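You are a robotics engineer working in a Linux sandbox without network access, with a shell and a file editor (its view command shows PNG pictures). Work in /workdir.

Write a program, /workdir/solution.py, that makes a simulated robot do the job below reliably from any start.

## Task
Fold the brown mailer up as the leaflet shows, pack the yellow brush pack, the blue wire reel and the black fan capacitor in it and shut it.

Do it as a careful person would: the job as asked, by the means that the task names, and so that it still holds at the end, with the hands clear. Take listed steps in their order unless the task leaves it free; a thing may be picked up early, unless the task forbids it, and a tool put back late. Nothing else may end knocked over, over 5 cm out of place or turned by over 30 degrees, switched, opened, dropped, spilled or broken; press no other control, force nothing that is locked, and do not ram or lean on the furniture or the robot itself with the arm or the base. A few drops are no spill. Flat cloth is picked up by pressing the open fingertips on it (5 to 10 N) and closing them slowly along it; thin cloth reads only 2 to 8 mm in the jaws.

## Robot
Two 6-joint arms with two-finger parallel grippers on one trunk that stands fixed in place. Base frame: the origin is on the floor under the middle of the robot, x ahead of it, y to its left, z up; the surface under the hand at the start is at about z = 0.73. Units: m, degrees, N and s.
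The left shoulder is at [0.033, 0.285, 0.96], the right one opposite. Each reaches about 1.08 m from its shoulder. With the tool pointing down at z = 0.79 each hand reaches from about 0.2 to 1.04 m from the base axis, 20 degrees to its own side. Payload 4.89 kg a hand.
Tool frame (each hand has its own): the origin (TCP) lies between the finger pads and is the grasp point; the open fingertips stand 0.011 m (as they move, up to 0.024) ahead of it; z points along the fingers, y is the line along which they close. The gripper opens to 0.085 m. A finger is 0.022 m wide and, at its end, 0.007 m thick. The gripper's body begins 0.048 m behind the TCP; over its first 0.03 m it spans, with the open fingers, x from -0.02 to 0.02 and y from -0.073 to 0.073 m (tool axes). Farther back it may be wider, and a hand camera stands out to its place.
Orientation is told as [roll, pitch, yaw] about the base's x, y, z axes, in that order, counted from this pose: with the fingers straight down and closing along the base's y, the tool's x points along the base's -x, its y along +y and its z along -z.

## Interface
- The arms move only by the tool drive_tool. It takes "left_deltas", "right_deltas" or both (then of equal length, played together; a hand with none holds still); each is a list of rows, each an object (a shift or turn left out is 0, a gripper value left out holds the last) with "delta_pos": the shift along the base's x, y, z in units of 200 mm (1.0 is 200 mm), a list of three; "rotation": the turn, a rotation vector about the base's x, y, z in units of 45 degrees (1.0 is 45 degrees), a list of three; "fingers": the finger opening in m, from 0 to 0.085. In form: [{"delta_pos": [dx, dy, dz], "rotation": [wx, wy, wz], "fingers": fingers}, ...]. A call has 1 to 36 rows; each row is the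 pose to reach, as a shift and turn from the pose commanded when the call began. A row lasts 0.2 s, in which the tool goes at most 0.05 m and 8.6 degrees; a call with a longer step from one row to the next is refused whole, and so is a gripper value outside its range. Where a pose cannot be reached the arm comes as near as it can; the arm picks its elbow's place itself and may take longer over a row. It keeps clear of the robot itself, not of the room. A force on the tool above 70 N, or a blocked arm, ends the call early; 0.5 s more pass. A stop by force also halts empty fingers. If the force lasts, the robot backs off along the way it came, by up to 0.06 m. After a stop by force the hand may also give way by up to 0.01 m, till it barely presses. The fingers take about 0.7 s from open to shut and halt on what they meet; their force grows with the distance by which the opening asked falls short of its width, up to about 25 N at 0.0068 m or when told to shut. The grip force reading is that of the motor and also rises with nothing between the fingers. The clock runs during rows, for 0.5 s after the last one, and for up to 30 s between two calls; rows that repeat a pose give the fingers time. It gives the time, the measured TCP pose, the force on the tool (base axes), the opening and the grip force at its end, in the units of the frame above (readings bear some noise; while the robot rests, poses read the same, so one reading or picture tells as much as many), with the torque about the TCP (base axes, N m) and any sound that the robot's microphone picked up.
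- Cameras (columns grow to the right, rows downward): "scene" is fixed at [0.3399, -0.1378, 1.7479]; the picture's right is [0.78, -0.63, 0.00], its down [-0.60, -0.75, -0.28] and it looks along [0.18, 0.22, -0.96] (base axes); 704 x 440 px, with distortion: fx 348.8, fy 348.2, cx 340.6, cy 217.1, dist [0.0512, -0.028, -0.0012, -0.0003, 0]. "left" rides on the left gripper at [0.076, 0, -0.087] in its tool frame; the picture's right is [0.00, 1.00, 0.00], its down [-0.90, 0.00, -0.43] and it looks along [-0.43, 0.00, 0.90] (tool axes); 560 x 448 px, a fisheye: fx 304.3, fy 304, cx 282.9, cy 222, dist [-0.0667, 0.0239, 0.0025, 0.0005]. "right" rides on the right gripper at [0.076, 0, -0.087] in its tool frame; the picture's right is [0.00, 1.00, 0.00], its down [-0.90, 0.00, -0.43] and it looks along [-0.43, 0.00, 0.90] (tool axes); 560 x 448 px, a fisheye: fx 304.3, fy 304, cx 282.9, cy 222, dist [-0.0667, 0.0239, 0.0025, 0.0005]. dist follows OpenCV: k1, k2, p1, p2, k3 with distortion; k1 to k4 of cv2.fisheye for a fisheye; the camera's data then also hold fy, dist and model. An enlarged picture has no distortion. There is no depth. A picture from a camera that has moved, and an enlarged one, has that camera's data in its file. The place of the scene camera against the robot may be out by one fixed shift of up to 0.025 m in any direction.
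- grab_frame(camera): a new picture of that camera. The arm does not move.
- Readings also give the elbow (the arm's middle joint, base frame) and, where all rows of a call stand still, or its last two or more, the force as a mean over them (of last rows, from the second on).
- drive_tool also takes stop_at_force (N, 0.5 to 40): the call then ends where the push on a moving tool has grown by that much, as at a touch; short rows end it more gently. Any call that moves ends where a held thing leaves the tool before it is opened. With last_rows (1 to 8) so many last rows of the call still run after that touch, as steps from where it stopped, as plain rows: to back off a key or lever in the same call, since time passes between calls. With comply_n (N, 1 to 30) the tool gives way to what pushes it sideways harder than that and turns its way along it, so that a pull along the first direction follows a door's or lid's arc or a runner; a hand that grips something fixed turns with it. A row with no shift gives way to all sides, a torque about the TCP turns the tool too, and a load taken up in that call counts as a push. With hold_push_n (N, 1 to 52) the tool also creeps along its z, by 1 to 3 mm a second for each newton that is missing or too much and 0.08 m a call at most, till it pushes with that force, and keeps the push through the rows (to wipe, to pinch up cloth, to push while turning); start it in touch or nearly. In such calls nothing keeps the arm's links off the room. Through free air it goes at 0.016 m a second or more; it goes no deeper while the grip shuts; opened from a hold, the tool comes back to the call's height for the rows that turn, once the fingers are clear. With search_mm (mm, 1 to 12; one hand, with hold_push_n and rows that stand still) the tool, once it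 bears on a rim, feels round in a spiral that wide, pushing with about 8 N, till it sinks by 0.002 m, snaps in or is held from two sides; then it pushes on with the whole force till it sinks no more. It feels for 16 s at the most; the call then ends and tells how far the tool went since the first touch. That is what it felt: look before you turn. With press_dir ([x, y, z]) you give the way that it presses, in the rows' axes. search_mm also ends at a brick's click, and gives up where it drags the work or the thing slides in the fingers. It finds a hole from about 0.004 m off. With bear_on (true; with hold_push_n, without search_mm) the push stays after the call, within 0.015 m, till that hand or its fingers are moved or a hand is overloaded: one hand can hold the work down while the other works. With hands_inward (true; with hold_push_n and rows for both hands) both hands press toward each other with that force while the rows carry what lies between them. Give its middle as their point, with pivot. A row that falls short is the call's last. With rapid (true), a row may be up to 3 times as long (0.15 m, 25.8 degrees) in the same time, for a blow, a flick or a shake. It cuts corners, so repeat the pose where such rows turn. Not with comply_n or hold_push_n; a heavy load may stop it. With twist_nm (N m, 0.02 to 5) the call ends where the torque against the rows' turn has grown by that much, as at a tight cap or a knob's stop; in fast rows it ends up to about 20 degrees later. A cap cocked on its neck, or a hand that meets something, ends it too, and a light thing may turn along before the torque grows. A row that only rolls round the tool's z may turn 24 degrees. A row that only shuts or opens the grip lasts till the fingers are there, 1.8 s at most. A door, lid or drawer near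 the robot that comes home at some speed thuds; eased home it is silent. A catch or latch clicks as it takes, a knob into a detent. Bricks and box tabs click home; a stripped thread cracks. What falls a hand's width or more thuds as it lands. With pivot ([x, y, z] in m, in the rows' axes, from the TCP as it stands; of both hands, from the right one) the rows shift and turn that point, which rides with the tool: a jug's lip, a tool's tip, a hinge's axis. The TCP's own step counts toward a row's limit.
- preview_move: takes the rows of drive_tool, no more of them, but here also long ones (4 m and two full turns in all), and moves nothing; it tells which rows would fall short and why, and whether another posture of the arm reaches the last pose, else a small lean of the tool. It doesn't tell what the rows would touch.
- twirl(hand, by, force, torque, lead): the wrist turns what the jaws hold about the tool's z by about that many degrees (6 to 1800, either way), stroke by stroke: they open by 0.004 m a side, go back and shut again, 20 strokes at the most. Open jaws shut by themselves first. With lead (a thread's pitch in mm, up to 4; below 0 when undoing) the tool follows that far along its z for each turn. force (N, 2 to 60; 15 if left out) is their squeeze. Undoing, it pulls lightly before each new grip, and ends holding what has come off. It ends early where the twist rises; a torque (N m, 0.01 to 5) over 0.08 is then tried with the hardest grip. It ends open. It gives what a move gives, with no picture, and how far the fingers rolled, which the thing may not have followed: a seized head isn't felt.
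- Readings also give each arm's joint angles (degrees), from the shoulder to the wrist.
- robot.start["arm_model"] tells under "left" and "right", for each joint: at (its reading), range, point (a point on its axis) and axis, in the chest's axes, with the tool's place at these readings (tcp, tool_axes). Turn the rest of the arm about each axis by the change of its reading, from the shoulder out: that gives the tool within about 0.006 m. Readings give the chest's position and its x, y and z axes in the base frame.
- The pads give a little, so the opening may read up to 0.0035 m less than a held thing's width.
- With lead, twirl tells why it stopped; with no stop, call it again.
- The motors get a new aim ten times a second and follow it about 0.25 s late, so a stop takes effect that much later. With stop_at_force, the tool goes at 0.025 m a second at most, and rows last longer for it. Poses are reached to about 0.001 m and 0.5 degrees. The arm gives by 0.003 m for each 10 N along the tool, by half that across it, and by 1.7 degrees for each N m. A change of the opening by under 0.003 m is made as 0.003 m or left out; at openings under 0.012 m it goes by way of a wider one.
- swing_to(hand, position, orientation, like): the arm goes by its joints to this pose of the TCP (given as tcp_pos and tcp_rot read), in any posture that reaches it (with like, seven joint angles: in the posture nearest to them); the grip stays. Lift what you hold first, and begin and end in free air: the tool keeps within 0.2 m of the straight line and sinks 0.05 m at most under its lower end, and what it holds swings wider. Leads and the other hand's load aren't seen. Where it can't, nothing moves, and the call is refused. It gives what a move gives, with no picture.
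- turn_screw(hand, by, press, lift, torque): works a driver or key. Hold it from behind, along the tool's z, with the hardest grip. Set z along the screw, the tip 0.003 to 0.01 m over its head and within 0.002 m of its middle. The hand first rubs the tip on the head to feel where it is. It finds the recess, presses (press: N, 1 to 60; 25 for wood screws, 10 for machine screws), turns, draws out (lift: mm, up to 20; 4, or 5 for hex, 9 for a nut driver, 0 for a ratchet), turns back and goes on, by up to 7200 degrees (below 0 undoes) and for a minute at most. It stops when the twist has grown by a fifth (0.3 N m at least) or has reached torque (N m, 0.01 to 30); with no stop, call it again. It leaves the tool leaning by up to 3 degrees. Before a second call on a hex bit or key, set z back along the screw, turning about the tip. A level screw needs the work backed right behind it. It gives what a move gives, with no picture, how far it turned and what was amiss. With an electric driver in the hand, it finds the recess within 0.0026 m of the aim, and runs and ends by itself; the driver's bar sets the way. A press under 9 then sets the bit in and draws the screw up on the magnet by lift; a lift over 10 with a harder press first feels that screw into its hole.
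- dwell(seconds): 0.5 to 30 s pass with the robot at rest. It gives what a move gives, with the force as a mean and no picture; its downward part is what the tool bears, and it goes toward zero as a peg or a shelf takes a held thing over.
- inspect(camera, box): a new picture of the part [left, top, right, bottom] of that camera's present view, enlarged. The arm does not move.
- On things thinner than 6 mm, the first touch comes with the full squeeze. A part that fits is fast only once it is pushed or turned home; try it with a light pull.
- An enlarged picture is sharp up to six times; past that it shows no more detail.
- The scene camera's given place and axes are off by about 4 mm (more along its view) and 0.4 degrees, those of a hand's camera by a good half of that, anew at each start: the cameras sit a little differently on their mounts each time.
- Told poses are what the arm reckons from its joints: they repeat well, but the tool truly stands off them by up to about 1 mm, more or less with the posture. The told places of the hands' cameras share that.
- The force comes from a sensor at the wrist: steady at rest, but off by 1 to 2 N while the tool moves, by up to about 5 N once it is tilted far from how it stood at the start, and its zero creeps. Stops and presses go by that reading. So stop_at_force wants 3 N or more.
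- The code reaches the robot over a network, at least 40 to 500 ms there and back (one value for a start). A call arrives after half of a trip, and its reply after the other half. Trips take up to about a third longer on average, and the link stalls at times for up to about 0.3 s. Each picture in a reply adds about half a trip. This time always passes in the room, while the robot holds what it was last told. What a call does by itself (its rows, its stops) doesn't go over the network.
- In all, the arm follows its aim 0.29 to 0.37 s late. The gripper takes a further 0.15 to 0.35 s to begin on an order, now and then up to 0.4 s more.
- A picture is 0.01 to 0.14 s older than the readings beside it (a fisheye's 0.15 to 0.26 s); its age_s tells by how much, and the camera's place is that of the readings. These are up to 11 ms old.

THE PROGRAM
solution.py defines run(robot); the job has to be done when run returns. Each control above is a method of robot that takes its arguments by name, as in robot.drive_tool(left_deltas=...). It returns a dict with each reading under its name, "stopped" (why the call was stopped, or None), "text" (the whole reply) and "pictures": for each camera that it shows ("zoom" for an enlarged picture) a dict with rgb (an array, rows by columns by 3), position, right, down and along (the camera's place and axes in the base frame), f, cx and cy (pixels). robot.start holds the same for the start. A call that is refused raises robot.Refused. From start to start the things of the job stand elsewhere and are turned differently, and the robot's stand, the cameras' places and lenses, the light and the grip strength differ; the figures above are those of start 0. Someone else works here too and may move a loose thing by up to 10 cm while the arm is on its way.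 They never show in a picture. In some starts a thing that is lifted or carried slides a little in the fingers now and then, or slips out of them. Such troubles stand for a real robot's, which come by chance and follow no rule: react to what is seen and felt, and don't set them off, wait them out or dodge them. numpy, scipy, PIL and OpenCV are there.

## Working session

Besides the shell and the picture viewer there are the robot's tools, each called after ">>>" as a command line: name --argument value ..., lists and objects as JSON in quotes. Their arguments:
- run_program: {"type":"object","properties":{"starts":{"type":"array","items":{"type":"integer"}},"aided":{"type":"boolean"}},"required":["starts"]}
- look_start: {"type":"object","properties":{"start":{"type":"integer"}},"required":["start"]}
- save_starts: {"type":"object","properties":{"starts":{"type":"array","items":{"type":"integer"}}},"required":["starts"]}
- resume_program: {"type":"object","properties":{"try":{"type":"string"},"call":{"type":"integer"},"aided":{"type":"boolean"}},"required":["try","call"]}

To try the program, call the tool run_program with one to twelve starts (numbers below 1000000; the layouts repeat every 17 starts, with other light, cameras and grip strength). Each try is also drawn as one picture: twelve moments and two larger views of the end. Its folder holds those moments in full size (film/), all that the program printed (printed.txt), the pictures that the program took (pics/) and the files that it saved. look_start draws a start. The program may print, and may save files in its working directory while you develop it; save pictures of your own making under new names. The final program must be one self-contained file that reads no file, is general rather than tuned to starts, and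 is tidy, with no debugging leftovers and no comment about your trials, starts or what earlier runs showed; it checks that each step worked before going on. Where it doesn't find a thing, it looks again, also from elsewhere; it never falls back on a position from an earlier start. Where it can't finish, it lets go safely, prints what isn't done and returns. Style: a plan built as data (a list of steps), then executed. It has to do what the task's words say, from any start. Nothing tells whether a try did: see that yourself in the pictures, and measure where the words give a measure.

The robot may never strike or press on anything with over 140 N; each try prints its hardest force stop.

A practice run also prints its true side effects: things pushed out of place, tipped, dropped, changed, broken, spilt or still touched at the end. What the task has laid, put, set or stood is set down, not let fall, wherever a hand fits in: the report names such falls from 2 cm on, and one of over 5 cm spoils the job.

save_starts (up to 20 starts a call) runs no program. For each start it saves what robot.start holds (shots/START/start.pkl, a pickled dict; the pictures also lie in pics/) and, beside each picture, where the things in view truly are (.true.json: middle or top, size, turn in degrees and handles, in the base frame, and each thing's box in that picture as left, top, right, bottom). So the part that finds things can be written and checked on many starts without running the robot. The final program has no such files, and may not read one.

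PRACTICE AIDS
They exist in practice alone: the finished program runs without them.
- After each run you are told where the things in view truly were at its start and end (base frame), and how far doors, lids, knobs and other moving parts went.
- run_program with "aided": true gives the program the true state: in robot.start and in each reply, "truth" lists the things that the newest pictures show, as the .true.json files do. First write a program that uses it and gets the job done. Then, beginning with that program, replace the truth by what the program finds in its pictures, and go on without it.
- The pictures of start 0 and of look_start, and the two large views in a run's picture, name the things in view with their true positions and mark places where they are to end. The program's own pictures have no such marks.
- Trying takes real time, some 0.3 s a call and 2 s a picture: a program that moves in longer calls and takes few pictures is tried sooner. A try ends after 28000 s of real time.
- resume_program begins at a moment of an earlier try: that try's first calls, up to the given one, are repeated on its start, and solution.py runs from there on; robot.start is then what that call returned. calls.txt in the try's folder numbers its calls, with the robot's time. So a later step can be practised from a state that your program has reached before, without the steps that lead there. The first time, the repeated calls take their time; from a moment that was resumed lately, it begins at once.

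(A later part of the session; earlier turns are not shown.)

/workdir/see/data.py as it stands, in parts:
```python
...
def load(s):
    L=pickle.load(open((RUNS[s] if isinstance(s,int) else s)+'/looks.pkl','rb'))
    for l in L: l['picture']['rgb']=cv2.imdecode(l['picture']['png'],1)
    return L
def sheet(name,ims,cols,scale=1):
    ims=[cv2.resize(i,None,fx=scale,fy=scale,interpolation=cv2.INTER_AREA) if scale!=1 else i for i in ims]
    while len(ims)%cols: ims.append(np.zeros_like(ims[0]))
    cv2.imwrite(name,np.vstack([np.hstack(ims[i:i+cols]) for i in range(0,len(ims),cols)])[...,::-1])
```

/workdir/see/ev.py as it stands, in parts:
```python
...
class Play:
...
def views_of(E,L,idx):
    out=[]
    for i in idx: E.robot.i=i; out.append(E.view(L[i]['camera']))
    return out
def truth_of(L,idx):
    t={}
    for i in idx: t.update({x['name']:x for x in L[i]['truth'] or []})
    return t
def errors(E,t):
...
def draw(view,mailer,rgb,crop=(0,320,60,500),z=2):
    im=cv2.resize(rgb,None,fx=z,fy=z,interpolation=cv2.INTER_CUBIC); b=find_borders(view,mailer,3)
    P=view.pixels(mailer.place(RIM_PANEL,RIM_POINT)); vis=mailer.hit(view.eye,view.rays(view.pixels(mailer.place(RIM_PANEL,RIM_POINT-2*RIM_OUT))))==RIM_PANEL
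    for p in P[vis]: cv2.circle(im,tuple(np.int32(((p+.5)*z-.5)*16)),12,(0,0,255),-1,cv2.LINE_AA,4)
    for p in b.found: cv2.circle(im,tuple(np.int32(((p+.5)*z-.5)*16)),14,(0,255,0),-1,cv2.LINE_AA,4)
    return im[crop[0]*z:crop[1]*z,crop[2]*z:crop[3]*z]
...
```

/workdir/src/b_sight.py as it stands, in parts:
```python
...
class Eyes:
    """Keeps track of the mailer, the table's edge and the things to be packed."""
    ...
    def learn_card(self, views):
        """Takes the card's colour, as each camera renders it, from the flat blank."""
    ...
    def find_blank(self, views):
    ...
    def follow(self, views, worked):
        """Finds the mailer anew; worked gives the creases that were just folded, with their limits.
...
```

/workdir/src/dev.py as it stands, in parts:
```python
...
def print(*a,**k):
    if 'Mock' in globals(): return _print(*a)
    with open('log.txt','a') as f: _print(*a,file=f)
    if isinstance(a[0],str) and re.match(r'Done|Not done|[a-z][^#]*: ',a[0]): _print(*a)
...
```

```bash
cd /workdir && cat src/c_job.py
```

```text
# ---------------------------------------------------------------------------------------------
# The work of the hands. Poses are in the mailer's frame and written for its right side. Card
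# springs back, so each fold is bent well past its final angle and held there for a moment.
# ---------------------------------------------------------------------------------------------

SET_TIME = 5.0              # seconds that a crease is held over-bent
BEHIND_EDGE = 81.0          # from the table's edge to the blank's middle while it is folded
CLOSING_RANGE = 500, 610    # the distances from the robot at which the arms best reach the lid
LOOKING = tool((125, -60, 385), 60, (23, -13))
ASIDE = tool((300, -50, 330))
SURVEY = [tool((300, -70, 380)), tool((150, 40, 330), 110, (12, 0)), LOOKING]
HAND_CORNERS = np.array([(x, s * y, z) for s in (-1, 1) for x, y, z in (
    (0, 50, 10), (0, 70, -30), (19, 73, -70), (-19, 73, -70), (-52, 16, -90), (40, 20, -120),
    (65, 18, -82), (80, 18, -100), (95, 18, -82), (95, 18, -118), (0, 40, -170), (40, 0, -170))], float)


class Job:
    def __init__(self, robot):
        self.arms, self.eyes = Arms(robot), Eyes(robot)
        self.clicked = set()

    @property
    def frame(self):
        return self.eyes.frame

    def placed(self, poses, side):
        return [self.frame.place(mirrored(pose, side)) for pose in poses]

    def work(self, side, poses, **options):
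        """Moves the hand that works on this side."""
        self.arms.play({side: self.placed(poses, side)}, **options)

    def assist(self, side, poses, **options):
        """Moves the other hand."""
        self.arms.play({-side: self.placed(poses, side)}, **options)

    def both(self, side, worker, helper, **options):
        self.arms.play({side: self.placed(worker, side), -side: self.placed(helper, side)}, **options)

    def here(self, hand, side=None):
        aim = self.arms.aim[hand]
        return mirrored(Pose(self.frame.from_base(aim.p), self.frame.R.T @ aim.R, aim.w), side or hand)

    # Looking ---------------------------------------------------------------------------------

    def view_from(self, pose, frame=None):
        """Takes the hands to a pose and its mirror image; gives what their cameras see there."""
        paths = {}
        for hand in HAND:
            aim = self.arms.aim[hand]
            rise = max(0.0, self.frame.origin[2] + 150 - fingertips(aim)[2])
            paths[hand] = [shifted(aim, rise * UP)] + [(frame or self.frame).place(mirrored(pose, hand))] * 3
        self.arms.move(paths)
        return [self.eyes.view(name) for name in HAND.values()]

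    def look(self, moved=()):
        """Finds the mailer anew, and the angles of the panels that may have moved."""
        for pose in (LOOKING, shifted(LOOKING, (20, 0, 70)), SURVEY[1]):
            if self.eyes.follow(self.view_from(pose), moved):
                return
        raise Trouble('the mailer is not to be seen')

    def let_go(self):
        """Puts down what is carried, frees the fingers and draws them back the way they point."""
        for hand in HAND:
            if self.arms.opening(hand) > self.arms.aim[hand].w + 1.5:
                if self.arms.carrying:
                    self.arms.carrying = False
                    self.arms.lower(hand, fingertips(self.arms.pose(hand))[2] - self.frame.origin[2] - 4)
                self.arms.grip(hand, min(85.0, self.arms.opening(hand) + 14))
        self.arms.carrying = False
        low = [hand for hand in HAND if fingertips(self.arms.aim[hand])[2] < self.frame.origin[2] + 280]
        if low:
            self.arms.move({hand: [shifted(self.arms.aim[hand], -90 * self.arms.aim[hand].R[:, 2])] for hand in low}, step=15)

    # Getting ready ---------------------------------------------------------------------------

    def find_blank(self):
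        views = []
        for shift in ((0, 0), (130, 0), (0, 150), (0, -150)):
            views += self.view_from(LOOKING, self.frame.moved(*shift))
            if self.eyes.find_blank(views):
                return
        raise Trouble('the blank is not to be seen')

    def touch_blank(self, force):
        """Sets the shut fingers of both hands on the side flaps."""
        tips = tool((135, 0, 9), 90)
        self.both(RIGHT, [shifted(tips, 60 * UP)] + [tips] * 3, [mirrored(p, LEFT) for p in [shifted(tips, 60 * UP)] + [tips] * 3])
        for hand in HAND:
            self.arms.press(hand, force, 6)

    def survey(self):
        """Feels the table's height, trues the hand cameras on the blank, and finds the rest."""
        before = self.frame
        self.touch_blank(5)
        heights = [fingertips(self.arms.pose(hand))[2] - CARD for hand in HAND]
        log(self, f'table {heights}')
        facing = Frame(*self.frame.origin, -90)
        views = [view for pose in SURVEY for view in self.view_from(pose, facing)]
        self.eyes.calibrate(views, np.mean(heights))
        if np.ptp(heights) > 2.2 or np.linalg.norm((self.frame.origin - before.origin)[:2]) > 25:
            raise Trouble('the blank did not lie under both hands')
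        self.eyes.find_edge(views)
        for item in ITEMS:
            self.eyes.find_item(item, views)

    def way_to_edge(self):
        """The way, as rows of x, y and yaw, that best keeps the blank off the things to be packed."""
        start, t = vec(*self.frame.origin[:2], self.frame.yaw), np.linspace(0, 1, 13)[:, None]
        things = [spot.to_base(outline_of(item)) for item, spot in self.eyes.spots.items()]

        def crowding(x, y, yaw):
            room = min((blank_distance(Frame(x, y, 0, yaw).from_base(points)).min() for points in things), default=99)
            return max(0.0, 16 - room)

        def way(y, bend):
            shift = vec(self.eyes.edge(y) + BEHIND_EDGE, y, self.eyes.edge_yaw) - start
            return start + shift * (2 * t * (1 - t) * bend + t * t)

        def cost(rows):
            return 2 * crowding(*rows[-1]) + np.mean([crowding(*row) for row in rows]) + 0.1 * abs(rows[-1, 1])

        y = min(range(-100, 101, 5), key=lambda y: cost(way(y, 0.5)))
        bends = itertools.product((0.5, 0.0, 1.0), repeat=3)
        return min((way(y, vec(*bend)) for bend in bends), key=cost)

    def bring_to_edge(self):
        """Slides the blank square to the table's edge, so that the front wall overhangs it."""
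        for stroke in range(8):
            way = self.way_to_edge()
            way -= way[0]
            if np.all(np.abs(way[-1]) < (4, 8, 1.5)):
                return
            self.touch_blank(12)
            tips = {hand: self.here(hand, RIGHT) for hand in HAND}
            count = int(np.ceil(np.abs(way[-1] / (12, 12, 4)).max())) + 1
            creep = 1.2 if stroke == 0 else 1.5
            rows = [[creep * ramp(t, np.linspace(0, 1, len(way)), column) for column in way.T] for t in np.linspace(0, 1, count)]
            frames = [self.frame.moved(dx, dy, 0, turned) for dx, dy, turned in rows + rows[-1:]]
            self.arms.play({hand: [frame.place(tips[hand]) for frame in frames]
                            + [frames[-1].place(shifted(tips[hand], z * UP)) for z in (5, 15, 60)] for hand in HAND})
            self.eyes.frame = self.frame.moved(*way[-1, :2], 0, way[-1, 2])
            self.look()
            log(self, f'dragged {way[-1]}')
        raise Trouble('the blank would not slide to the edge')

    def overhang(self):
        """The v of the table's edge."""
        return self.eyes.edge(self.frame.origin[1]) - self.frame.origin[0]

    # Walls and ears --------------------------------------------------------------------------

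    def raise_back_wall(self):
        """Tips the blank over the edge, slips a finger under the lid's end and swings it over."""
        edge = self.overhang()

        def on_front_wall(a, up=0.0):
            lever = 118 + edge
            return tool((-20, edge - lever * cos(a), CARD - lever * sin(a) + up), 0, (0, 0), 85, (-9.5, 0, 0))

        def under_lid(a, u=68, up=0.0):
            out = vec(0, sin(a), -cos(a))
            lean = ramp(a, [7, 50, 90, 130], [62, 55, 35, 25]), ramp(a, [20, 60, 90, 115], [0, 16, 12, 0])
            at = vec(u, 64 + 222 * cos(a), 1.5 + 222 * sin(a) + up) + 1.5 * out
            return touching(at, out, ramp(a, [7, 90], [-90, 0]), lean)

        self.both(RIGHT, [under_lid(7.5, 150, 70), under_lid(7.5, 150)], [on_front_wall(0, 60), on_front_wall(0, 5)])
        self.assist(RIGHT, [on_front_wall(a, -1.2) for a in [*span(0, 20, 4), 20]])
        log(self, 'seesaw')
        self.work(RIGHT, [under_lid(7.5)], step=25)
        on_base = tool((-30, 5, 18), 0, (0, 0), 85)
        self.assist(RIGHT, [on_front_wall(a) for a in span(20, 0, 3)] + [on_front_wall(0, 25), shifted(on_base, 12 * UP)] + [on_base] * 3)
        self.arms.bear_down(LEFT, 25, 15)
        self.work(RIGHT, [under_lid(a) for a in [*span(7.5, 70, 6), 70, 70, *span(70, 18, 8)]])
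        log(self, 'creased')
        on_flap = tool((-172, -8, 11), -90, (-25, 0), 85)
        self.assist(RIGHT, [shifted(self.here(LEFT, RIGHT), 30 * UP), shifted(on_flap, 25 * UP)] + [on_flap] * 3)
        self.arms.bear_down(LEFT, 22, 6)
        self.work(RIGHT, [under_lid(a) for a in span(18, 149, 7)])
        log(self, 'back wall over')
        self.arms.wait(SET_TIME)
        self.work(RIGHT, [under_lid(a) for a in span(149, 75, 8)] + [under_lid(75, 150), under_lid(75, 220, 60)])

    def raise_front_wall(self):
        """Reaches under the overhanging front wall and swings it over the base."""
        def under(a, r):
            w = ramp(a, [40, 110], [85, 30])
            at = vec(76, -64 - r * cos(a) - 1.5 * sin(a), 1.5 + r * sin(a) - 1.5 * cos(a))
            return tool(at, 90, (0, -ramp(a, [50, 90], [35, 28])), w, (0, w / 2, 0))

        on_base = tool((-75, 24, 9), 0, (0, -5), 85)
        self.both(RIGHT, [tool((120, -80, 140), 90, (0, -15), 85), under(25, 105), under(-18, 92), under(-22, 64)],
                  [tool((-90, -30, 150), 0, (0, -5), 85), tool((-75, -10, 60), 0, (0, -5), 85)] + [on_base] * 3)
        self.arms.bear_down(LEFT, 35, 6)
        self.work(RIGHT, [under(a, ramp(a, [20, 80], [63, 56])) for a in span(-22, 143, 9)])
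        log(self, 'front wall over')
        self.arms.wait(SET_TIME)
        self.work(RIGHT, [under(a, 58) for a in span(143, 70, 12)] + [shifted(under(70, 58), (u, 0, 90)) for u in (0, 90)])
        self.assist(RIGHT, [shifted(self.here(LEFT, RIGHT), by) for by in ((0, -20, 90), (-60, -30, 150))])

    def turn_ears(self, side):
        def back(a):
            along, out = vec(cos(a), -sin(a), 0), vec(sin(a), cos(a), 0)
            lean = ramp(a, [0, 70, 110, 150], [36, 38, 25, 5]), ramp(a, [0, 40, 100, 150], [32, 22, -18, -33])
            return touching(vec(99.8, 66.5, ramp(a, [100, 150], [20, 15])) + 47 * along + 1.5 * out, out, 90, lean)

        def front(a):
            along, out = vec(cos(a), sin(a), 0), vec(sin(a), -cos(a), 0)
            lean = ramp(a, [0, 60, 110, 150], [0, 33, 30, 10]), ramp(a, [-35, 20, 110, 150], [-4, -10, 0, 14])
            return touching(vec(99.8, -66.5, ramp(a, [100, 150], [20, 15])) + 43 * along + 1.5 * out, out, 0, lean)

        other_ears_in = self.eyes.folds[f'{HAND[-side]} back ear'] > 45
        on_flap = tool((-152, -8, 9), -90, (0, 0), 85) if other_ears_in else tool((-150, -12, 9), 0, (0, 0), 85)
        self.both(side, [tool((250, -20, 140), 45, (15, 0)), shifted(back(-25), (70, -10, 40)), shifted(back(-25), (30, 0, 0)), back(-25)],
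                  [shifted(on_flap, (-20, -10, 120))] + [on_flap] * 3)
        self.arms.bear_down(-side, 30, 6)
        self.work(side, [back(a) for a in span(-25, 156, 10)])
        log(self, 'back ear over')
        self.arms.wait(SET_TIME)
        self.work(side, [back(a) for a in span(156, 70, 12)]
                  + [tool((175, 10, 45), 60, (20, 5)), tool((195, -45, 35), 20), shifted(front(-40), (55, 0, 10))])
        self.work(side, [front(a) for a in span(-40, 156, 10)])
        log(self, 'front ear over')
        self.arms.wait(SET_TIME)
        self.work(side, [front(a) for a in span(156, 100, 12)] + [shifted(front(100), (35, -5, 65))])

    def raise_outer_wall(self, side):
        """Tilts the blank by its front wall, slips a finger under the side flap and swings it up."""
        def pinching(tilt, w=0.0):
            pose, R, pivot = tool((-40, -64, 40), -90, (0, 0), w), turn([-tilt, 0, 0]), vec(0, 64, 0)
            return Pose(pivot + R @ (pose.p - pivot), R @ pose.R, w)

        def under(a):
            r = ramp(a, [8, 60], [128, 122])
            at = 103.3 + r * cos(a) + 1.5 * sin(a), ramp(a, [20, 80], [-40, -5]), 1.5 + r * sin(a)
            return one_finger(at, ramp(a, [15, 90], [50, 30]), ramp(a, [40, 80], [85, 55]))

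        def check_pinch():
            if not 1.0 < self.arms.opening(-side) < 8:
                raise Trouble('the front wall is not in the fingers')

        self.both(side, [one_finger((275, -40, 130), 50), one_finger((275, -40, 17), 50)],
                  [shifted(pinching(0, 50), (0, -10, 90)), shifted(pinching(0, 50), (0, -5, 0))])
        self.assist(side, [pinching(0)] * 6)
        check_pinch()
        self.assist(side, [pinching(tilt) for tilt in span(0, 20, 4)])
        log(self, 'tilted ' + where(self, -side))
        check_pinch()
        self.work(side, [under(7)], step=25)
        self.assist(side, [pinching(tilt) for tilt in [*span(20, 0, 4), 0, 0]])
        self.arms.press(-side, 12, 0)
        self.work(side, [under(a) for a in span(7, 97, 6)])
        log(self, 'outer wall up')
        self.work(side, [under(a) for a in span(90, 40, 8)] + [one_finger((250, -20, 90), 50), one_finger((260, -20, 160), 40)])
        self.assist(side, [pinching(0)] + [pinching(0, 40)] * 4 + [shifted(pinching(0, 40), 90 * UP)])

    def hold_back_wall(self, side):
        """The other hand draws the back wall upright by the top edge of its own side's ear."""
        def on_ear(d, up):
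            at = vec(-100, 64 + 69.2 * sin(d) - 26 * cos(d), 1.5 + 69.2 * cos(d) + 26 * sin(d) + up)
            return touching(at, UP, -90, (0, -30))

        leaning = max(4.5, 90 - self.eyes.folds['back wall'])
        self.assist(side, [shifted(on_ear(leaning, 80), (0, -40, 0)), on_ear(leaning, 25)] + [on_ear(leaning, 4)] * 3)
        rest = self.arms.force(-side)
        sunk = self.arms.press(-side, 4.5, 4, rest, stiffness=2.0) - 4
        self.assist(side, [on_ear(d, -sunk - 1.5 * (leaning - d) / leaning) for d in span(leaning, 4.5, 4)])
        self.arms.press(-side, 12, 0, rest)
        log(self, f'back wall held {leaning:.0f} {sunk:.1f}')

    def press_wall_top(self, side, force):
        on_top = tool((98.5, -10, 82))
        self.work(side, [shifted(on_top, 30 * UP)] * 2 + [on_top] * 3)
        rest = self.arms.force(side)
        self.arms.press(side, 8, 6, rest)
        self.arms.press(side, force, 0, rest)

    def squeeze_wall(self, side):
        """Squeezes the double wall at its foot, which brings the tabs to their slots."""
        self.work(side, [one_finger((105.5, 0, z), ramp(z, [11, 39], [0, 15]), ramp(z, [11, 39], [38, 29])) for z in span(39, 11, 6)])
        shut = one_finger((105, 0, 11), 0, 10)
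        self.work(side, [one_finger((105, 0, 11), 0, w) for w in (30, 30, 24, 24, 18, 18, 12, 12)] + [shut._replace(w=0)] * 3)
        log(self, 'squeezed ' + where(self, side))
        thickness = self.arms.opening(side)
        loose = shut._replace(w=min(85.0, thickness + 17))
        self.work(side, [loose] * 4 + [shifted(loose, 95 * UP)])
        if thickness > 15:
            raise Trouble('the inner wall does not come down')

    def way_to_stand_wall(self, side):
        """Pushes the outer wall up against the ears, with the inner wall lying over the box."""
        def upper_finger(at, w):
            return tool(at, 0, (48, 0), w, (0, w / 2, 0))

        def pushing(a, g):
            top = vec(103.3 + 74 * cos(a), 0, 1.5 + 74 * sin(a))
            at = top + 38 * vec(cos(a + g), 0, sin(a + g)) + 3 * vec(sin(a + g), 0, -cos(a + g))
            return upper_finger(at, ramp(a, [55, 75], [20, 58]))

        resting, *creases = (self.eyes.folds[f'{HAND[side]} {name}'] for name in ('outer wall', 'wall top', 'inner wall'))
        if sum(creases) < 35:
            below_end = upper_finger((119 + 154 * cos(resting), 0, 154 * sin(resting) - 28), 20)
            way = [shifted(below_end, (35, -10, 130)), shifted(below_end, (25, 0, 25)), below_end, below_end]
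            way += [pushing(a, ramp(a, [45, 90], [15, 40])) for a in span(resting + 14, 90, 7)]
            return way + [pushing(90, g) for g in span(40, 85, 8)]
        way = [one_finger((u, 0, z), 48, 80) for u, z in ((270, 150), (250, 32), (150, 26), (125, 36), (108, 40))]
        return way + [pushing(90, 85)] * 2

    def roll_inner_wall(self, side):
        """Stands the outer wall against the ears and rolls the inner wall down till it clicks."""
        def rolling(g):
            half = (180 - g) / 2
            return one_finger((104.8, 0, 40 - 4 * sin(half)), half, 72 * sin(half) + 9.6 * cos(half))

        way = self.way_to_stand_wall(side)
        self.work(side, way[:1])
        if -side in self.clicked:
            self.press_wall_top(-side, 20)
        else:
            self.hold_back_wall(side)
        self.arms.heard = ''
        self.work(side, way[1:], step=18)
        log(self, 'pushed')
        rest = self.arms.force(side)
        for first, last in (90, 120), (120, 150):
            self.work(side, [rolling(g) for g in [*span(first, last, 6), last]])
            log(self, 'rolled')
            if (self.arms.force(side) - rest)[2] > 18:
                self.work(side, [rolling(g) for g in span(last, 90, 10)])
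                raise Trouble('the inner wall jams')
        self.squeeze_wall(side)
        self.assist(side, [shifted(self.here(-side, side), (0, -20, 60)), tool((-230, -40, 220))])
        for attempt in range(3):
            if attempt:
                astride = one_finger((108, 0, 39), 10, 45)
                self.work(side, [shifted(astride, 60 * UP)] * 4 + [astride])
                self.squeeze_wall(side)
            self.press_wall_top(side, 28)
            log(self, 'seated ' + where(self, side))
            self.work(side, [shifted(self.here(side), 30 * UP)])
            if 'click' in self.arms.heard:
                self.clicked.add(side)
                return
        raise Trouble('the tabs did not click into their slots')

    def slide_back(self):
        """Takes the box by its left wall and slides it away from the table's edge."""
        x = self.frame.origin[0]
        goal = self.frame.moved(max(0.0, np.clip(x + 40, *CLOSING_RANGE) - x), turned=-90 - self.frame.yaw)
        astride = tool((100, 0, 52), 0, (0, -8), 10)._replace(w=36)
        self.work(LEFT, [shifted(astride, 60 * UP), astride])
        if not 6 < self.arms.grip(LEFT, 0) < 14:
            raise Trouble('the side wall is not in the fingers')
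        self.arms.play({LEFT: [goal.place(self.here(LEFT, RIGHT))] * 2}, step=12, swing=2)
        self.eyes.frame = goal
        self.arms.grip(LEFT, 30)

    # Packing ---------------------------------------------------------------------------------

    @staticmethod
    def holding(item, u, v, z, w):
        """The hand round an item whose foot is at u, v, z; it leans away from the open lid."""
        return tool((u, v + 1, z + 4.5), 0, (0, -12), item.width)._replace(w=w)

    def grasp_frame(self, item):
        """Of the ways to take an item, one that keeps the hand off the box and the wrist easy."""
        spot = self.eyes.spots[item]
        turns = np.arange(0, 360, 30) - 90 if item.round else spot.yaw + vec(0, 180)

        def merit(frame):
            pose = frame.place(self.holding(item, 0, 0, 0, 0))
            points = self.frame.from_base(pose.p + HAND_CORNERS @ pose.R.T)
            room = min(np.linalg.norm(points - np.clip(points, low, high), axis=1).min() for low, high in BOX_BOUNDS)
            return min(room, 25) - 0.08 * abs(frame.yaw + 90) - 100 * (abs(frame.yaw + 90) > 150)

        return max((Frame(*spot.origin, (yaw + 270) % 360 - 270) for yaw in turns), key=merit)

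    def seek(self, item, views):
        for pose in SURVEY:
            if self.eyes.find_item(item, views):
                return
            views = self.view_from(pose)
        if not self.eyes.find_item(item, views + [self.eyes.view('scene')]):
            raise Trouble(f'the {item.name} is not to be seen')

    def pick(self, item):
        """Takes an item off the table; gives the hand that holds it."""
        wide = min(85.0, item.width + 30)
        if item not in self.eyes.spots:
            self.seek(item, [])
        for _ in range(4):
            grasp = self.grasp_frame(item)
            side = RIGHT if self.frame.from_base(grasp.origin)[0] > 0 else LEFT
            hover = grasp.place(self.holding(item, 0, 0, 100, wide))
            rise = max(0.0, self.arms.aim[side].p[2] - hover.p[2] - 60)
            self.arms.play({side: [shifted(hover, rise * UP)] + [hover] * 3, -side: self.placed([ASIDE], -side)})
            self.seek(item, [self.eyes.view(HAND[side])])
            last, grasp = grasp, self.grasp_frame(item)
            if np.linalg.norm(grasp.origin - last.origin) < 20 and abs(grasp.yaw - last.yaw) < 35:
                break
        self.arms.play({side: [grasp.place(self.holding(item, 0, 0, item.height + 4, wide))] * 3})
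        if self.arms.lower(side, item.height + 4) > 4:
            raise Trouble(f'the fingers came down on the {item.name}')
        if abs(self.arms.grip(side, 0) - item.width) > 5:
            raise Trouble(f'the {item.name} is not in the fingers')
        log(self, 'gripped ' + where(self, side))
        return side

    def pack(self, item):
        """Sets an item on the floor of the box, and pushes it aside to make room for the next."""
        side = self.pick(item)
        u, v = item.set_down
        self.arms.carrying = True
        lifted = shifted(self.here(side, RIGHT), 100 * UP)
        wide_of_lid = side * max(290.0, abs(lifted.p[0]))
        way = [lifted, shifted(lifted, (wide_of_lid - lifted.p[0], 0, 0)), self.holding(item, wide_of_lid, -10, 100, 0)]
        way += [self.holding(item, u, v, 100, 0)] + [self.holding(item, u, v, 30, 0)] * 3
        self.arms.play({side: self.placed(way, RIGHT)}, step=30)
        if abs(self.arms.opening(side) - item.width) > 8:
            raise Trouble(f'the {item.name} slipped out of the fingers')
        left = self.arms.lower(side, 29)
        log(self, f'set down {left:.1f} ' + where(self, side))
        self.arms.carrying = False
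        self.arms.grip(side, item.width + 8)
        way = [self.holding(item, u, v, 32, item.width + 8)]
        if item.push:
            def beside(pushed, z):
                return tool((u + np.sign(item.push) * (pushed - item.width / 2 - 14.5), v, z), 0, (0, -12))
            way += [beside(0, 38)] * 4 + [beside(-4, 38), beside(-4, 22), beside(-4, 7.5)]
            way += [beside(pushed, 7.5) for pushed in span(0, abs(item.push), 6)]
            way += [beside(abs(item.push), 7.5), beside(abs(item.push) - 4, 9), beside(abs(item.push) - 4, 38)]
        self.arms.play({side: self.placed(way + [shifted(way[-1], (0, -10, 90))], RIGHT)}, step=15)

    # The lid ---------------------------------------------------------------------------------

    def hold_side_wall(self, side):
        """One fingertip on the top of this side's wall, clear of where the lid comes down."""
        on_top = tool((101.5, -6, 76), 0, (42, 0), 85, (0, 42.5, 0))
        self.work(side, [shifted(on_top, (50, -25, 80)), shifted(on_top, (5, 0, 15))] + [shifted(on_top, 4 * UP)] * 3)
        self.arms.bear_down(side, 36, 4)

    def leave_side_wall(self, side):
        self.work(side, [shifted(self.here(side), by) for by in ((0, 0, 14), (20, 0, 30), (60, -25, 80))])

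    def fold_wing(self, side):
        def behind(a):
            along, out = vec(cos(a), -sin(a), 0), vec(sin(a), cos(a), 0)
            lid_gives = ramp(a, [-30, 0, 40, 90, 130, 160], [0, 0, -12, -4, 10, 17])
            lean = ramp(a, [0, 45, 90, 130, 160], [55, 55, 45, 30, 15]), ramp(a, [0, 45, 90, 130, 160], [12, 0, -15, -32, -38])
            return touching(vec(92.2, 64 + lid_gives, 142) + 51 * along + 1.5 * out, out, 0, lean)

        self.work(side, [shifted(behind(-25), (70, -90, 60))])
        self.hold_side_wall(-side)
        self.work(side, [shifted(behind(-25), (40, 0, 0))] + [behind(a) for a in span(-25, 152, 10)])
        log(self, 'wing over')
        self.arms.wait(SET_TIME)
        self.work(side, [behind(a) for a in span(152, 75, 12)] + [shifted(behind(75), (50, -40, 30))])
        self.leave_side_wall(-side)

    def nearer_side(self):
        return LEFT if self.frame.origin[1] > 0 else RIGHT

    def fold_tuck(self):
        def pinching(a, w=0.0, out=0.0):
            hinge = vec(0, ramp(a, [0, 60], [64, 94]), ramp(a, [0, 30, 60], [198.5, 198, 195.5]))
            return tool(hinge + (34 + out) * vec(0, -sin(a), cos(a)), 90, (0, -a), w)

        side = self.nearer_side()
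        self.work(side, [tool((150, -20, 350), 70, (15, 0), 70)])
        self.hold_side_wall(-side)
        self.work(side, [pinching(0, 70, 60), pinching(0, 70)] + [pinching(0, w) for w in (50, 30, 10, 0, 0, 0)])
        self.work(side, [pinching(a) for a in span(0, 80, 7)])
        log(self, 'tuck over')
        self.work(side, [pinching(a) for a in span(80, 44, 8)] + [pinching(44, 50)] * 4 + [pinching(44, 50, 60)])
        self.leave_side_wall(-side)

    def shut_lid(self):
        """Carries lid and tuck down between the fingers till the tuck is in, then presses it home."""
        def on_lid(a, r, face=1.5):
            return vec(0, 64, 74.6) + r * vec(0, -cos(a), sin(a)) + face * vec(0, sin(a), cos(a))

        def on_tuck(a, t, r):
            return on_lid(a, 124.3, 0) + r * vec(0, -cos(a - t), sin(a - t)) + 1.5 * vec(0, sin(a - t), cos(a - t))

        def pushing(t):
            w = ramp(t, [55, 80], [80, 56])
            return tool(on_tuck(ramp(t, [45, 70, 90], [upright, 80, 78]), t, 44), 90, (0, 18), w, (0, w / 2, 0))

        def cradling(a):
            t = ramp(a, [55, 78], [112, 90])
            back, front = on_lid(a, ramp(t, [90, 110], [97, 82.3])), on_tuck(a, t, ramp(t, [90, 110], [44, 40]))
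            lean = np.degrees(np.arctan2(front[2] - back[2], back[1] - front[1]))
            return tool((back + front) / 2, 90, (0, lean), np.linalg.norm(back - front))

        def pressing(a, w=85.0, lean=12.0):
            return tool(on_lid(a, 82.3), 90, (0, lean), w, (0, -w / 2, 0))

        side = self.nearer_side()
        upright = 180 - self.eyes.folds['back wall'] - self.eyes.folds['lid']
        self.work(side, [shifted(pushing(35), (70, -50, 80))])
        self.hold_side_wall(-side)
        self.work(side, [shifted(pushing(35), 30 * UP)] + [pushing(t) for t in [*span(35, 90, 5), 90]])
        self.work(side, [cradling(a) for a in [*span(78, 50, 4), 50, 50, *span(47, 24, 3)]])
        log(self, 'entered')
        entered = cradling(24)
        lean = np.degrees(np.arcsin(-entered.R[1, 2]))
        self.work(side, [pressing(24, ramp(k, [0, 1], [entered.w, 85]), ramp(k, [0, 1], [lean, 12])) for k in span(0, 1, 0.125)])
        self.work(side, [pressing(a) for a in span(24, -1, 3)])
        log(self, 'down')
        self.arms.wait(SET_TIME + 3)
        self.work(side, [shifted(pressing(0), z * UP) for z in (5, 10, 20, 40, 100)])
        self.leave_side_wall(-side)
```

```bash
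cd /workdir && for f in data ev e1 e2 e4 e6; do echo "# --- $f"; cat see/$f.py; done
```

```text
# --- data
import pickle,cv2,numpy as np,glob,os
RUNS={int(p.split('start')[1]):p for p in sorted(glob.glob('/workdir/runs/03[01]_start*'))}
def load(s):
    L=pickle.load(open((RUNS[s] if isinstance(s,int) else s)+'/looks.pkl','rb'))
    for l in L: l['picture']['rgb']=cv2.imdecode(l['picture']['png'],1)
    return L
def sheet(name,ims,cols,scale=1):
    ims=[cv2.resize(i,None,fx=scale,fy=scale,interpolation=cv2.INTER_AREA) if scale!=1 else i for i in ims]
    while len(ims)%cols: ims.append(np.zeros_like(ims[0]))
    cv2.imwrite(name,np.vstack([np.hstack(ims[i:i+cols]) for i in range(0,len(ims),cols)])[...,::-1])
# --- ev
import sys,time; sys.path.insert(0,'/workdir/see')
from data import *
for f in ('a_motion','b_model','b_sight','c_job','d_plan'): exec(compile(open(f'/workdir/src/{f}.py').read(),f,'exec'))
np.set_printoptions(precision=1,suppress=True,linewidth=200)
SH={'front wall':'F','back wall':'B','lid':'lid','tuck':'tuck','left front ear':'lfe','right front ear':'rfe','left back ear':'lbe','right back ear':'rbe','left outer wall':'lo','left inner wall':'li','right outer wall':'ro','right inner wall':'ri','left wing':'lw','right wing':'rw'}
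TN={n:'brown mailer '+n.replace('wing','lid wing').replace('tuck','tuck flap') for n in PANELS}
class Play:
    def __init__(s,L): s.L=L; s.i=0
    def grab_frame(s,camera):
        l=s.L[s.i]; return {'pictures':{camera:l['picture']},**l['tcp']}
def views_of(E,L,idx):
    out=[]
    for i in idx: E.robot.i=i; out.append(E.view(L[i]['camera']))
    return out
def truth_of(L,idx):
    t={}
    for i in idx: t.update({x['name']:x for x in L[i]['truth'] or []})
    return t
def errors(E,t):
    m=t.get('brown mailer'); e={}
    if m: e['x'],e['y']=E.frame.origin[:2]-1000*np.array(m['centre'][:2]); e['yaw']=E.frame.yaw-m['yaw']
    for c in CREASES:
        if TN[c] in t:
            v=t[TN[c]]['now']
            if 'inner' in c:
                k=TN[c].replace('inner wall','wall top')
                if k not in t: continue
                v=(v+t[k]['now'])/2
            e[SH[c]]=E.folds[c]-v
    return e
def draw(view,mailer,rgb,crop=(0,320,60,500),z=2):
    im=cv2.resize(rgb,None,fx=z,fy=z,interpolation=cv2.INTER_CUBIC); b=find_borders(view,mailer,3)
    P=view.pixels(mailer.place(RIM_PANEL,RIM_POINT)); vis=mailer.hit(view.eye,view.rays(view.pixels(mailer.place(RIM_PANEL,RIM_POINT-2*RIM_OUT))))==RIM_PANEL
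    for p in P[vis]: cv2.circle(im,tuple(np.int32(((p+.5)*z-.5)*16)),12,(0,0,255),-1,cv2.LINE_AA,4)
    for p in b.found: cv2.circle(im,tuple(np.int32(((p+.5)*z-.5)*16)),14,(0,255,0),-1,cv2.LINE_AA,4)
    return im[crop[0]*z:crop[1]*z,crop[2]*z:crop[3]*z]
def begin(s):
    L=load(s); E=Eyes(Play(L)); ok=E.find_blank(views_of(E,L,[0,1])); e0=errors(E,truth_of(L,[0,1]))
    V=views_of(E,L,range(4,10)); E.calibrate(V,729.3); return L,E,V,ok,e0
# --- e1
from ev import *
for s in range(17):
    t0=time.time(); L,E,V,ok,e0=begin(s); e=errors(E,truth_of(L,range(4,10)))
    print(s,ok,np.array([e0[k] for k in('x','y','yaw')]),'cal',np.array([e[k] for k in('x','y','yaw')]),'%.2f'%E.agreement,E.mounts['left']*[1,1,1,10,10,10],E.mounts['right']*[1,1,1,10,10,10],'%.1fs'%(time.time()-t0))
# --- e2
from ev import *
import multiprocessing as mp
cv2.setNumThreads(1)
def one(s):
    L,E,V,ok,e0=begin(s); out=[]; plan={p.title.upper():p for p in PLAN}; k=2; ims={}
    for i in range(10,len(L)-1,2):
        tag=L[i+1].get('tag',''); t=truth_of(L,[i,i+1]); moved={}
        if k==2 and not tag.startswith('RAISE'):
            m=t['brown mailer']; E.frame=Frame(m['centre'][0]*1000-8,m['centre'][1]*1000+3,729.3,m['yaw']-4); tag='drag'
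            if L[i+1].get('tag','').startswith('SLIDE'): k=3
        else:
            if k>10: break
            moved=PLAN[k].folds; moved={c:v for c,v in moved.items() if c in CREASES}; tag=PLAN[k].title; k+=1
        V=views_of(E,L,[i,i+1]); t0=time.time(); E.follow(V,moved); out.append((tag,errors(E,t),E.agreement,time.time()-t0))
        if s in SHOW: ims[tag]=[draw(v,E.mailer,L[j]['picture']['rgb']) for v,j in zip(V,(i,i+1))]
        if k==10: break
    return out,ims
SHOW=(14,)
if __name__=='__main__':
    R=mp.Pool(2).map(one,range(17)); T={}
    for s,(o,_) in enumerate(R):
        for tag,e,a,dt in o: T.setdefault(tag,[]).append((s,e,a,dt))
    for tag,rows in T.items():
        keys=[k for k in ['x','y','yaw',*SH.values()] if any(k in r[1] for r in rows)]
        print(tag,'agree %.2f..%.2f'%(min(r[2] for r in rows),max(r[2] for r in rows)),'%.1fs'%max(r[3] for r in rows))
        print('    ',' '.join('%s %.1f..%.1f'%(k,min(v),max(v)) for k in keys for v in [[r[1][k] for r in rows if k in r[1]]] if max(map(abs,v))>1.5 or k in('x','y','yaw')))
    ims=R[SHOW[0]][1]; sheet('/workdir/m1.png',ims['raise the front wall']+ims['raise the right outer wall'],2)
# --- e4
from ev import *
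import multiprocessing as mp
cv2.setNumThreads(1)
def one(s):
    L,E,V,ok,e0=begin(s); out=[]; ims=[]
    i0=[i for i,l in enumerate(L) if l.get('tag')=='RAISE THE LEFT OUTER WALL'][0]+1
    t=truth_of(L,range(i0-4,i0+2)); m=t['brown mailer']; E.frame=Frame(m['centre'][0]*1000,m['centre'][1]*1000,729.3,m['yaw'])
    E.folds.update({'front wall':80,'back wall':66,'lid':4,**{c:90 for c in CREASES if 'ear' in c},**{c:41 for c in CREASES if 'outer' in c}})
    for i in range(i0,len(L)-1,2):
        t=truth_of(L,[i,i+1]); V=views_of(E,L,[i,i+1]); t0=time.time(); ok=E.follow(V,{} if i==i0 else {'right outer wall':(84,96),'right inner wall':(84,96)}); e=errors(E,t)
        if i>i0: out.append(f"{s} {i} {ok} a{E.agreement:.2f} n{E.attempts} {time.time()-t0:.1f}s t{t.get('brown mailer',{}).get('tilt')} "+' '.join(f'{k}{v:+.0f}' for k,v in e.items() if abs(v)>(1.9 if k in 'xyaw' else 4)))
        if E.agreement<0.8 and i>i0: ims+=[draw(V[1],E.mailer,L[i+1]['picture']['rgb'],z=1)]
    return out,ims
if __name__=='__main__':
    R=mp.Pool(2).map(one,[0,2,3,6,7,9,11,14,15,16])
    for o,_ in R: print('\n'.join(o))
    sheet('/workdir/m1.png',sum([r[1] for r in R],[])[:12],4)
# --- e6
from ev import *
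XE=[392,556,344,400,352,496,436,464,412,496,460,552,388,512,512,348,508]
for s in range(17):
    L,E,V,ok,e0=begin(s); t=truth_of(L,range(0,10)); t0=time.time(); E.find_edge(V); print(s,'edge %.0f %.3f (%.0f)'%(E.edge_x-XE[s],E.edge_slope,E.support),end=' | ')
    for it in ITEMS:
        E.find_item(it,V); c=1000*np.array(t[it.name]['centre']); f=E.spots.get(it)
        good=[a for a,fr in E.found if np.linalg.norm((fr.origin-c)[:2])<12]; bad=[round(a,2) for a,fr in E.found if np.linalg.norm((fr.origin-c)[:2])>=12]
        print(it.colour,f and (f.origin-c)[:2],f and not it.round and round((f.yaw-t[it.name]['yaw']+90)%180-90),len(good),'%.2f'%max(good+[0]),bad or '',end=' | ')
    print('%.1fs'%(time.time()-t0))
```

```bash
cd /workdir/see && cat > e7.py <<'E'
from ev import *
s=int(sys.argv[1])
L=load(s); E=Eyes(Play(L)); V0=views_of(E,L,[0,1]); ok=E.find_blank(V0); print(ok,errors(E,truth_of(L,[0,1])),E.card)
print([(i,l['camera'],l.get('tag')) for i,l in enumerate(L[:14])])
V=views_of(E,L,range(4,10))
print(E.follow(V[-2:],{}),E.agreement,E.attempts,errors(E,truth_of(L,[8,9])), E.learn_card(V))
sheet('/workdir/m1.png',[draw(v,E.mailer,L[j]['picture']['rgb'],z=1) for v,j in zip(V0+V[-2:],(0,1,8,9))]+[np.uint8(255*v.is_card[0:320,60:500,None].repeat(3,2)) for v in V0+V[-2:]],4)
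E
python3 e7.py 11
```

```text
True {'x': np.float64(4.137100518496709), 'y': np.float64(-0.8738236782391482), 'yaw': np.float64(0.16987595766897812), 'F': np.float64(-3.872474845120811e-06), 'lfe': np.float64(1.7178752438473982e-05), 'rfe': np.float64(7.479453153462665e-06), 'ro': np.float64(7.969428793458129e-05)} {'left': array([-0. ,  0.6,  5.2], dtype=float32), 'right': array([0. , 0.6, 5.2], dtype=float32)}
[(0, 'left', None), (1, 'right', None), (2, 'left', None), (3, 'right', 'FIND THE BLANK'), (4, 'left', None), (5, 'right', None), (6, 'left', None), (7, 'right', None), (8, 'left', None), (9, 'right', None), (10, 'left', None), (11, 'right', 'SURVEY THE TABLE'), (12, 'left', None), (13, 'right', None)]
False 0.5972461273666093 5 {'x': np.float64(4.137100518496709), 'y': np.float64(-0.8738236782391482), 'yaw': np.float64(0.16987595766897812), 'F': np.float64(-3.872474845120811e-06), 'lfe': np.float64(1.7178752438473982e-05), 'lbe': np.float64(2.6456370460977784e-05), 'lo': np.float64(8.609521623037292e-05), 'li': np.float64(6.234121460376777e-05), 'rfe': np.float64(7.479453153462665e-06), 'rbe': np.float64(1.690147172450319e-05), 'ro': np.float64(7.969428793458129e-05), 'ri': np.float64(7.584596598771915e-05)} True
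```

View /workdir/m1.png

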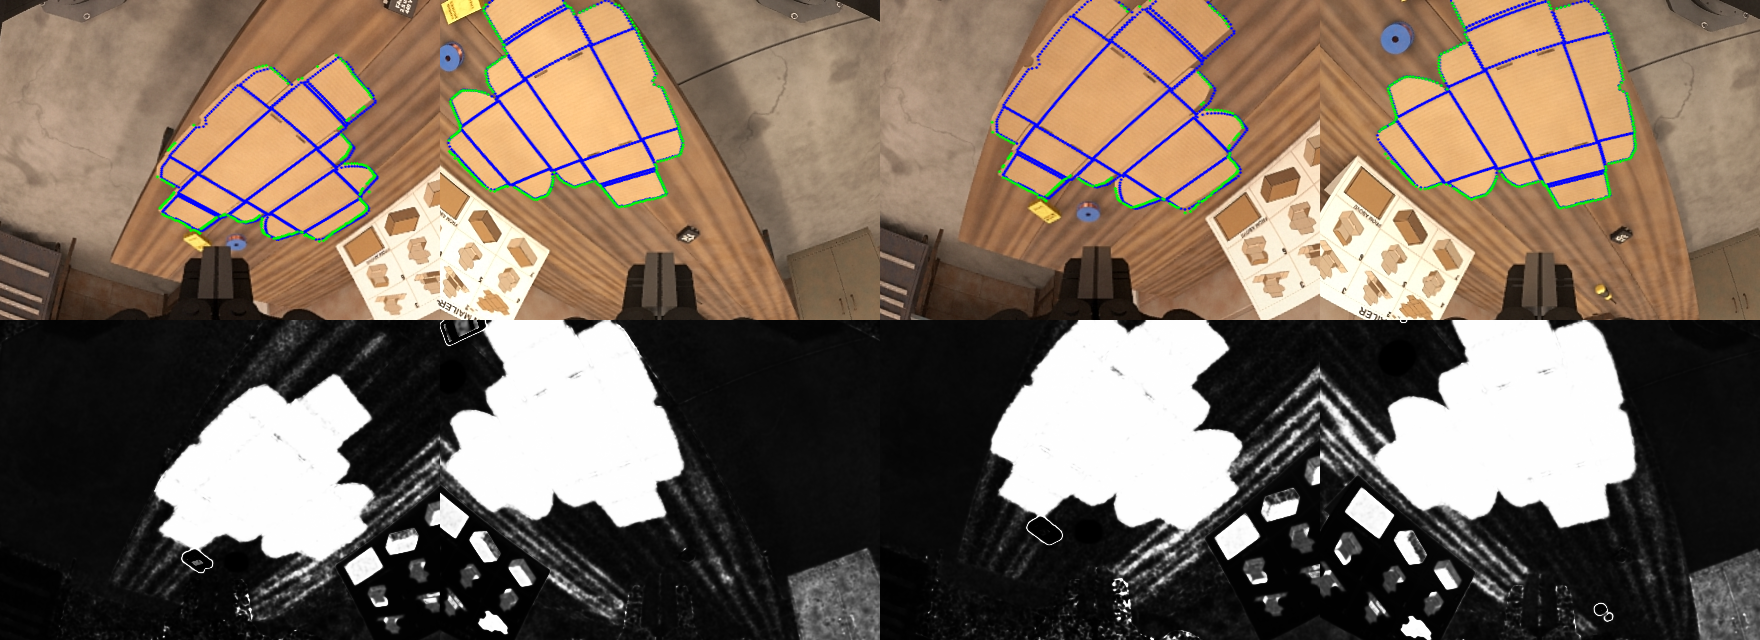

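```bash
cd /workdir && cat rep/t4.py rep/ik.py rep/h.py rep/full.py && sed -n 1,200p rep/mock.py | grep -n "def \|class " 
```

```text
import ik,pickle,sys
poses,marks=pickle.load(open('/tmp/poses.pkl','rb'))
k=[i for i,(t,n) in enumerate(marks) if t.startswith('SLIDE THE BOX')][0]; j=[i for i,(t,n) in enumerate(marks) if t.startswith('SLIDE THE BLANK')][0]
for x,y in ((421,65),(425,0),(633,20),(628,-20),(590,60),(541,-75)):
    print(x,y); a=marks[j][1]; ik.check(poses[a:],[(t,n-a) for t,n in marks[j+1:k]],(x-532)/1000,y/1000)
    a=marks[k+3][1]; ik.check(poses[a:],[(t,n-a) for t,n in marks[k+4:] if n>a],(max(500,x+25)-560)/1000,y/1000)
import pickle,numpy as np
from scipy.spatial.transform import Rotation as Rot
AM=pickle.load(open('/workdir/shots/4/start.pkl','rb'))['arm_model']; I=[0,1,3,4,5,6]
class Arm:
    def __init__(s,h):
        m=AM[h]; s.q0=np.radians(m['at'])[I]; s.rng=np.radians(m['range'])[I]; s.P=np.array(m['point'])[I]+[0,0,.96]; s.A=np.array(m['axis'])[I]; s.t=np.array(m['tcp'])+[0,0,.96]; s.T=np.array(m['tool_axes']).T; s.q=s.q0.copy()
    def fk(s,q):
        R=np.eye(3); t=np.zeros(3); P=[];A=[]
        for p,a,d in zip(s.P,s.A,q-s.q0):
            P.append(R@p+t); A.append(R@a); K=np.cross(np.eye(3),a); Q=np.eye(3)+np.sin(d)*K+(1-np.cos(d))*K@K; t=t+R@(p-Q@p); R=R@Q
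        return R@s.t+t,R@s.T,np.array(P),np.array(A)
    def ik(s,p,R):
        for it in range(40):
            x,M,P,A=s.fk(s.q); e=np.r_[p-x,0.3*Rot.from_matrix(R@M.T).as_rotvec()]
            if np.linalg.norm(e)<2e-4: break
            J=np.r_[np.cross(A,x-P).T,0.3*A.T]; d=J.T@np.linalg.solve(J@J.T+1e-4*np.eye(6),e); s.q=np.clip(s.q+d*min(1,.3/np.abs(d).max()),*s.rng.T)
        return np.linalg.norm(e)*1000,P
def seg(P): 
    return np.vstack([np.linspace(a,b,6) for a,b in zip(P[2:-1],P[3:])])
def check(poses,marks,dx=0,dy=0,ALL=False):
    A={h:Arm(h) for h in AM}; last=0; out=[]
    for tag,n in marks:
        if n==last: continue
        E={h:0 for h in A}; Q={h:[] for h in A}; W={h:[] for h in A}; gap=9
        for c in poses[last:n]:
            S={}
            for h in A:
                q=A[h].q.copy(); e,P=A[h].ik(c[h][0]+[dx,dy,0],c[h][1]); E[h]=max(E[h],e); Q[h].append(np.degrees(np.r_[A[h].q,np.abs(A[h].q-q).max()])); S[h]=seg(np.vstack([P,c[h][0]+[dx,dy,0]-0.1*c[h][1][:,2]])); d=lambda p:np.hypot(max(p[0]-.14,0),max(p[2]-.8,0)); W[h].append([min(min(d(p)-.075 for p in P[3:]),d(c[h][0]+[dx,dy,0]+c[h][1]@[.08,0,-.1])-.04),0,P[3:,2].min()])
            gap=min(gap,np.linalg.norm(S['left'][:,None]-S['right'],axis=2).min())
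        last=n; s=f'{tag:16s} arms {gap*1000:.0f}'
        for h in A:
            q=np.array(Q[h]); w=np.min(W[h],0)*1000
            s+=f' | {h[0]} err{E[h]:.0f} elb {q[:,2].min():.0f}..{q[:,2].max():.0f} j5 {q[:,4].min():.0f}..{q[:,4].max():.0f} j6 {q[:,5].min():.0f}..{q[:,5].max():.0f} step{q[:,6].max():.0f} body{w[0]:.0f} z{w[2]-729:.0f}'
        if ALL or gap<.17 or any(E[h]>2 or np.array(Q[h])[:,2].max()>152 or np.array(Q[h])[:,2].min()<25 or np.min(W[h],0)[0]<0.005 or np.abs(np.array(Q[h])[:,5]).max()>165 or np.abs(np.array(Q[h])[:,4]-90).max()>68 for h in A): print(s)
import sys,time; sys.path.insert(0,'/workdir/rep')
from mock import Mock
import numpy as np
for f in ('a_motion','b_model','dev_true','c_job','d_plan','dev'): exec(compile(open(f'/workdir/src/{f}.py').read(),f,'exec'))
from h import *
import pickle
r=Mock(c=(0.56,0.05),yaw=-70,mu=0.8,xe=0.449,items={'yellow brush pack':((.60,-.26),(.04,.07,.016),-130),'blue wire reel':((.72,-.26),(.052,.052,.017),0),'black fan capacitor':((.66,.37),(.038,.055,.017),106)})
_r=r.report
r.report=lambda:'; '.join(x for x in ('; '+_r().replace(' | ','; | ')).split('; ') if re.search(r'palm|body|wrist|sidebox|camera|bracket|link|coupler|follower|gap|table',x))
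try: run(r)
finally: pickle.dump((r.poses,r.marks),open('/tmp/poses.pkl','wb'))
6:def rect(a,b,c,d): return [(a,c),(b,c),(b,d),(a,d)]
7:def mir(p,su=1,sv=1): return [(su*u,sv*v) for u,v in p]
23:def tip_ahead(w): return 0.011+np.sqrt(0.057**2-(0.0375-(0.0853-w)/2)**2)-0.043
24:def xml(items,mu,xe):
26:    def mesh(n,V): meshes.append(f'<mesh name="{n}" vertex="{" ".join("%.5f"%x for x in np.ravel(V)/1000)}"/>'); return f'type="mesh" mesh="{n}"'
27:    def panel(n):
35:    def hand(h,ct):
59:class Refused(Exception): pass
60:class Mock:
62:    def __init__(s,c=(0.53,0.0),yaw=-90,items={},mu=0.65,angles={},folds={},xe=0.445):
79:    def crease(s,dt):
89:    def force(s,h): return s.R(h)@(s.d.qpos[s.sq[h]:s.sq[h]+3]*np.array([3000,1700,3200]))
90:    def R(s,h): return s.d.body(h).xmat.reshape(3,3).copy()
91:    def play(s,A,B,T,stop=None):
113:    def gap(s):
115:    def drive_tool(s,left_deltas=None,right_deltas=None,stop_at_force=None,**kw):
132:            def stop():
143:    def dwell(s,seconds): s.play(s.cmd,s.cmd,seconds); return s.reply()
144:    def grab_frame(s,camera): r=s.reply(); r['pictures']={camera:{'rgb':np.zeros((4,4,3),np.uint8)}}; return r
145:    def reply(s,why=None):
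151:        def thing(n,b):
155:    def report(s):
157:    def hulls(s):
167:    def snap(s): s.frames.append((s.d.time,s.d.geom_xpos.copy(),s.d.geom_xmat.copy(),s.d.qpos[:3].copy()))
168:    def draw(s,fr,az,el,at=(0,0,0.07),size=300,span=0.42):
181:    def sheet(s,name,views=((0,0),),cols=5,frames=None,**k):
```

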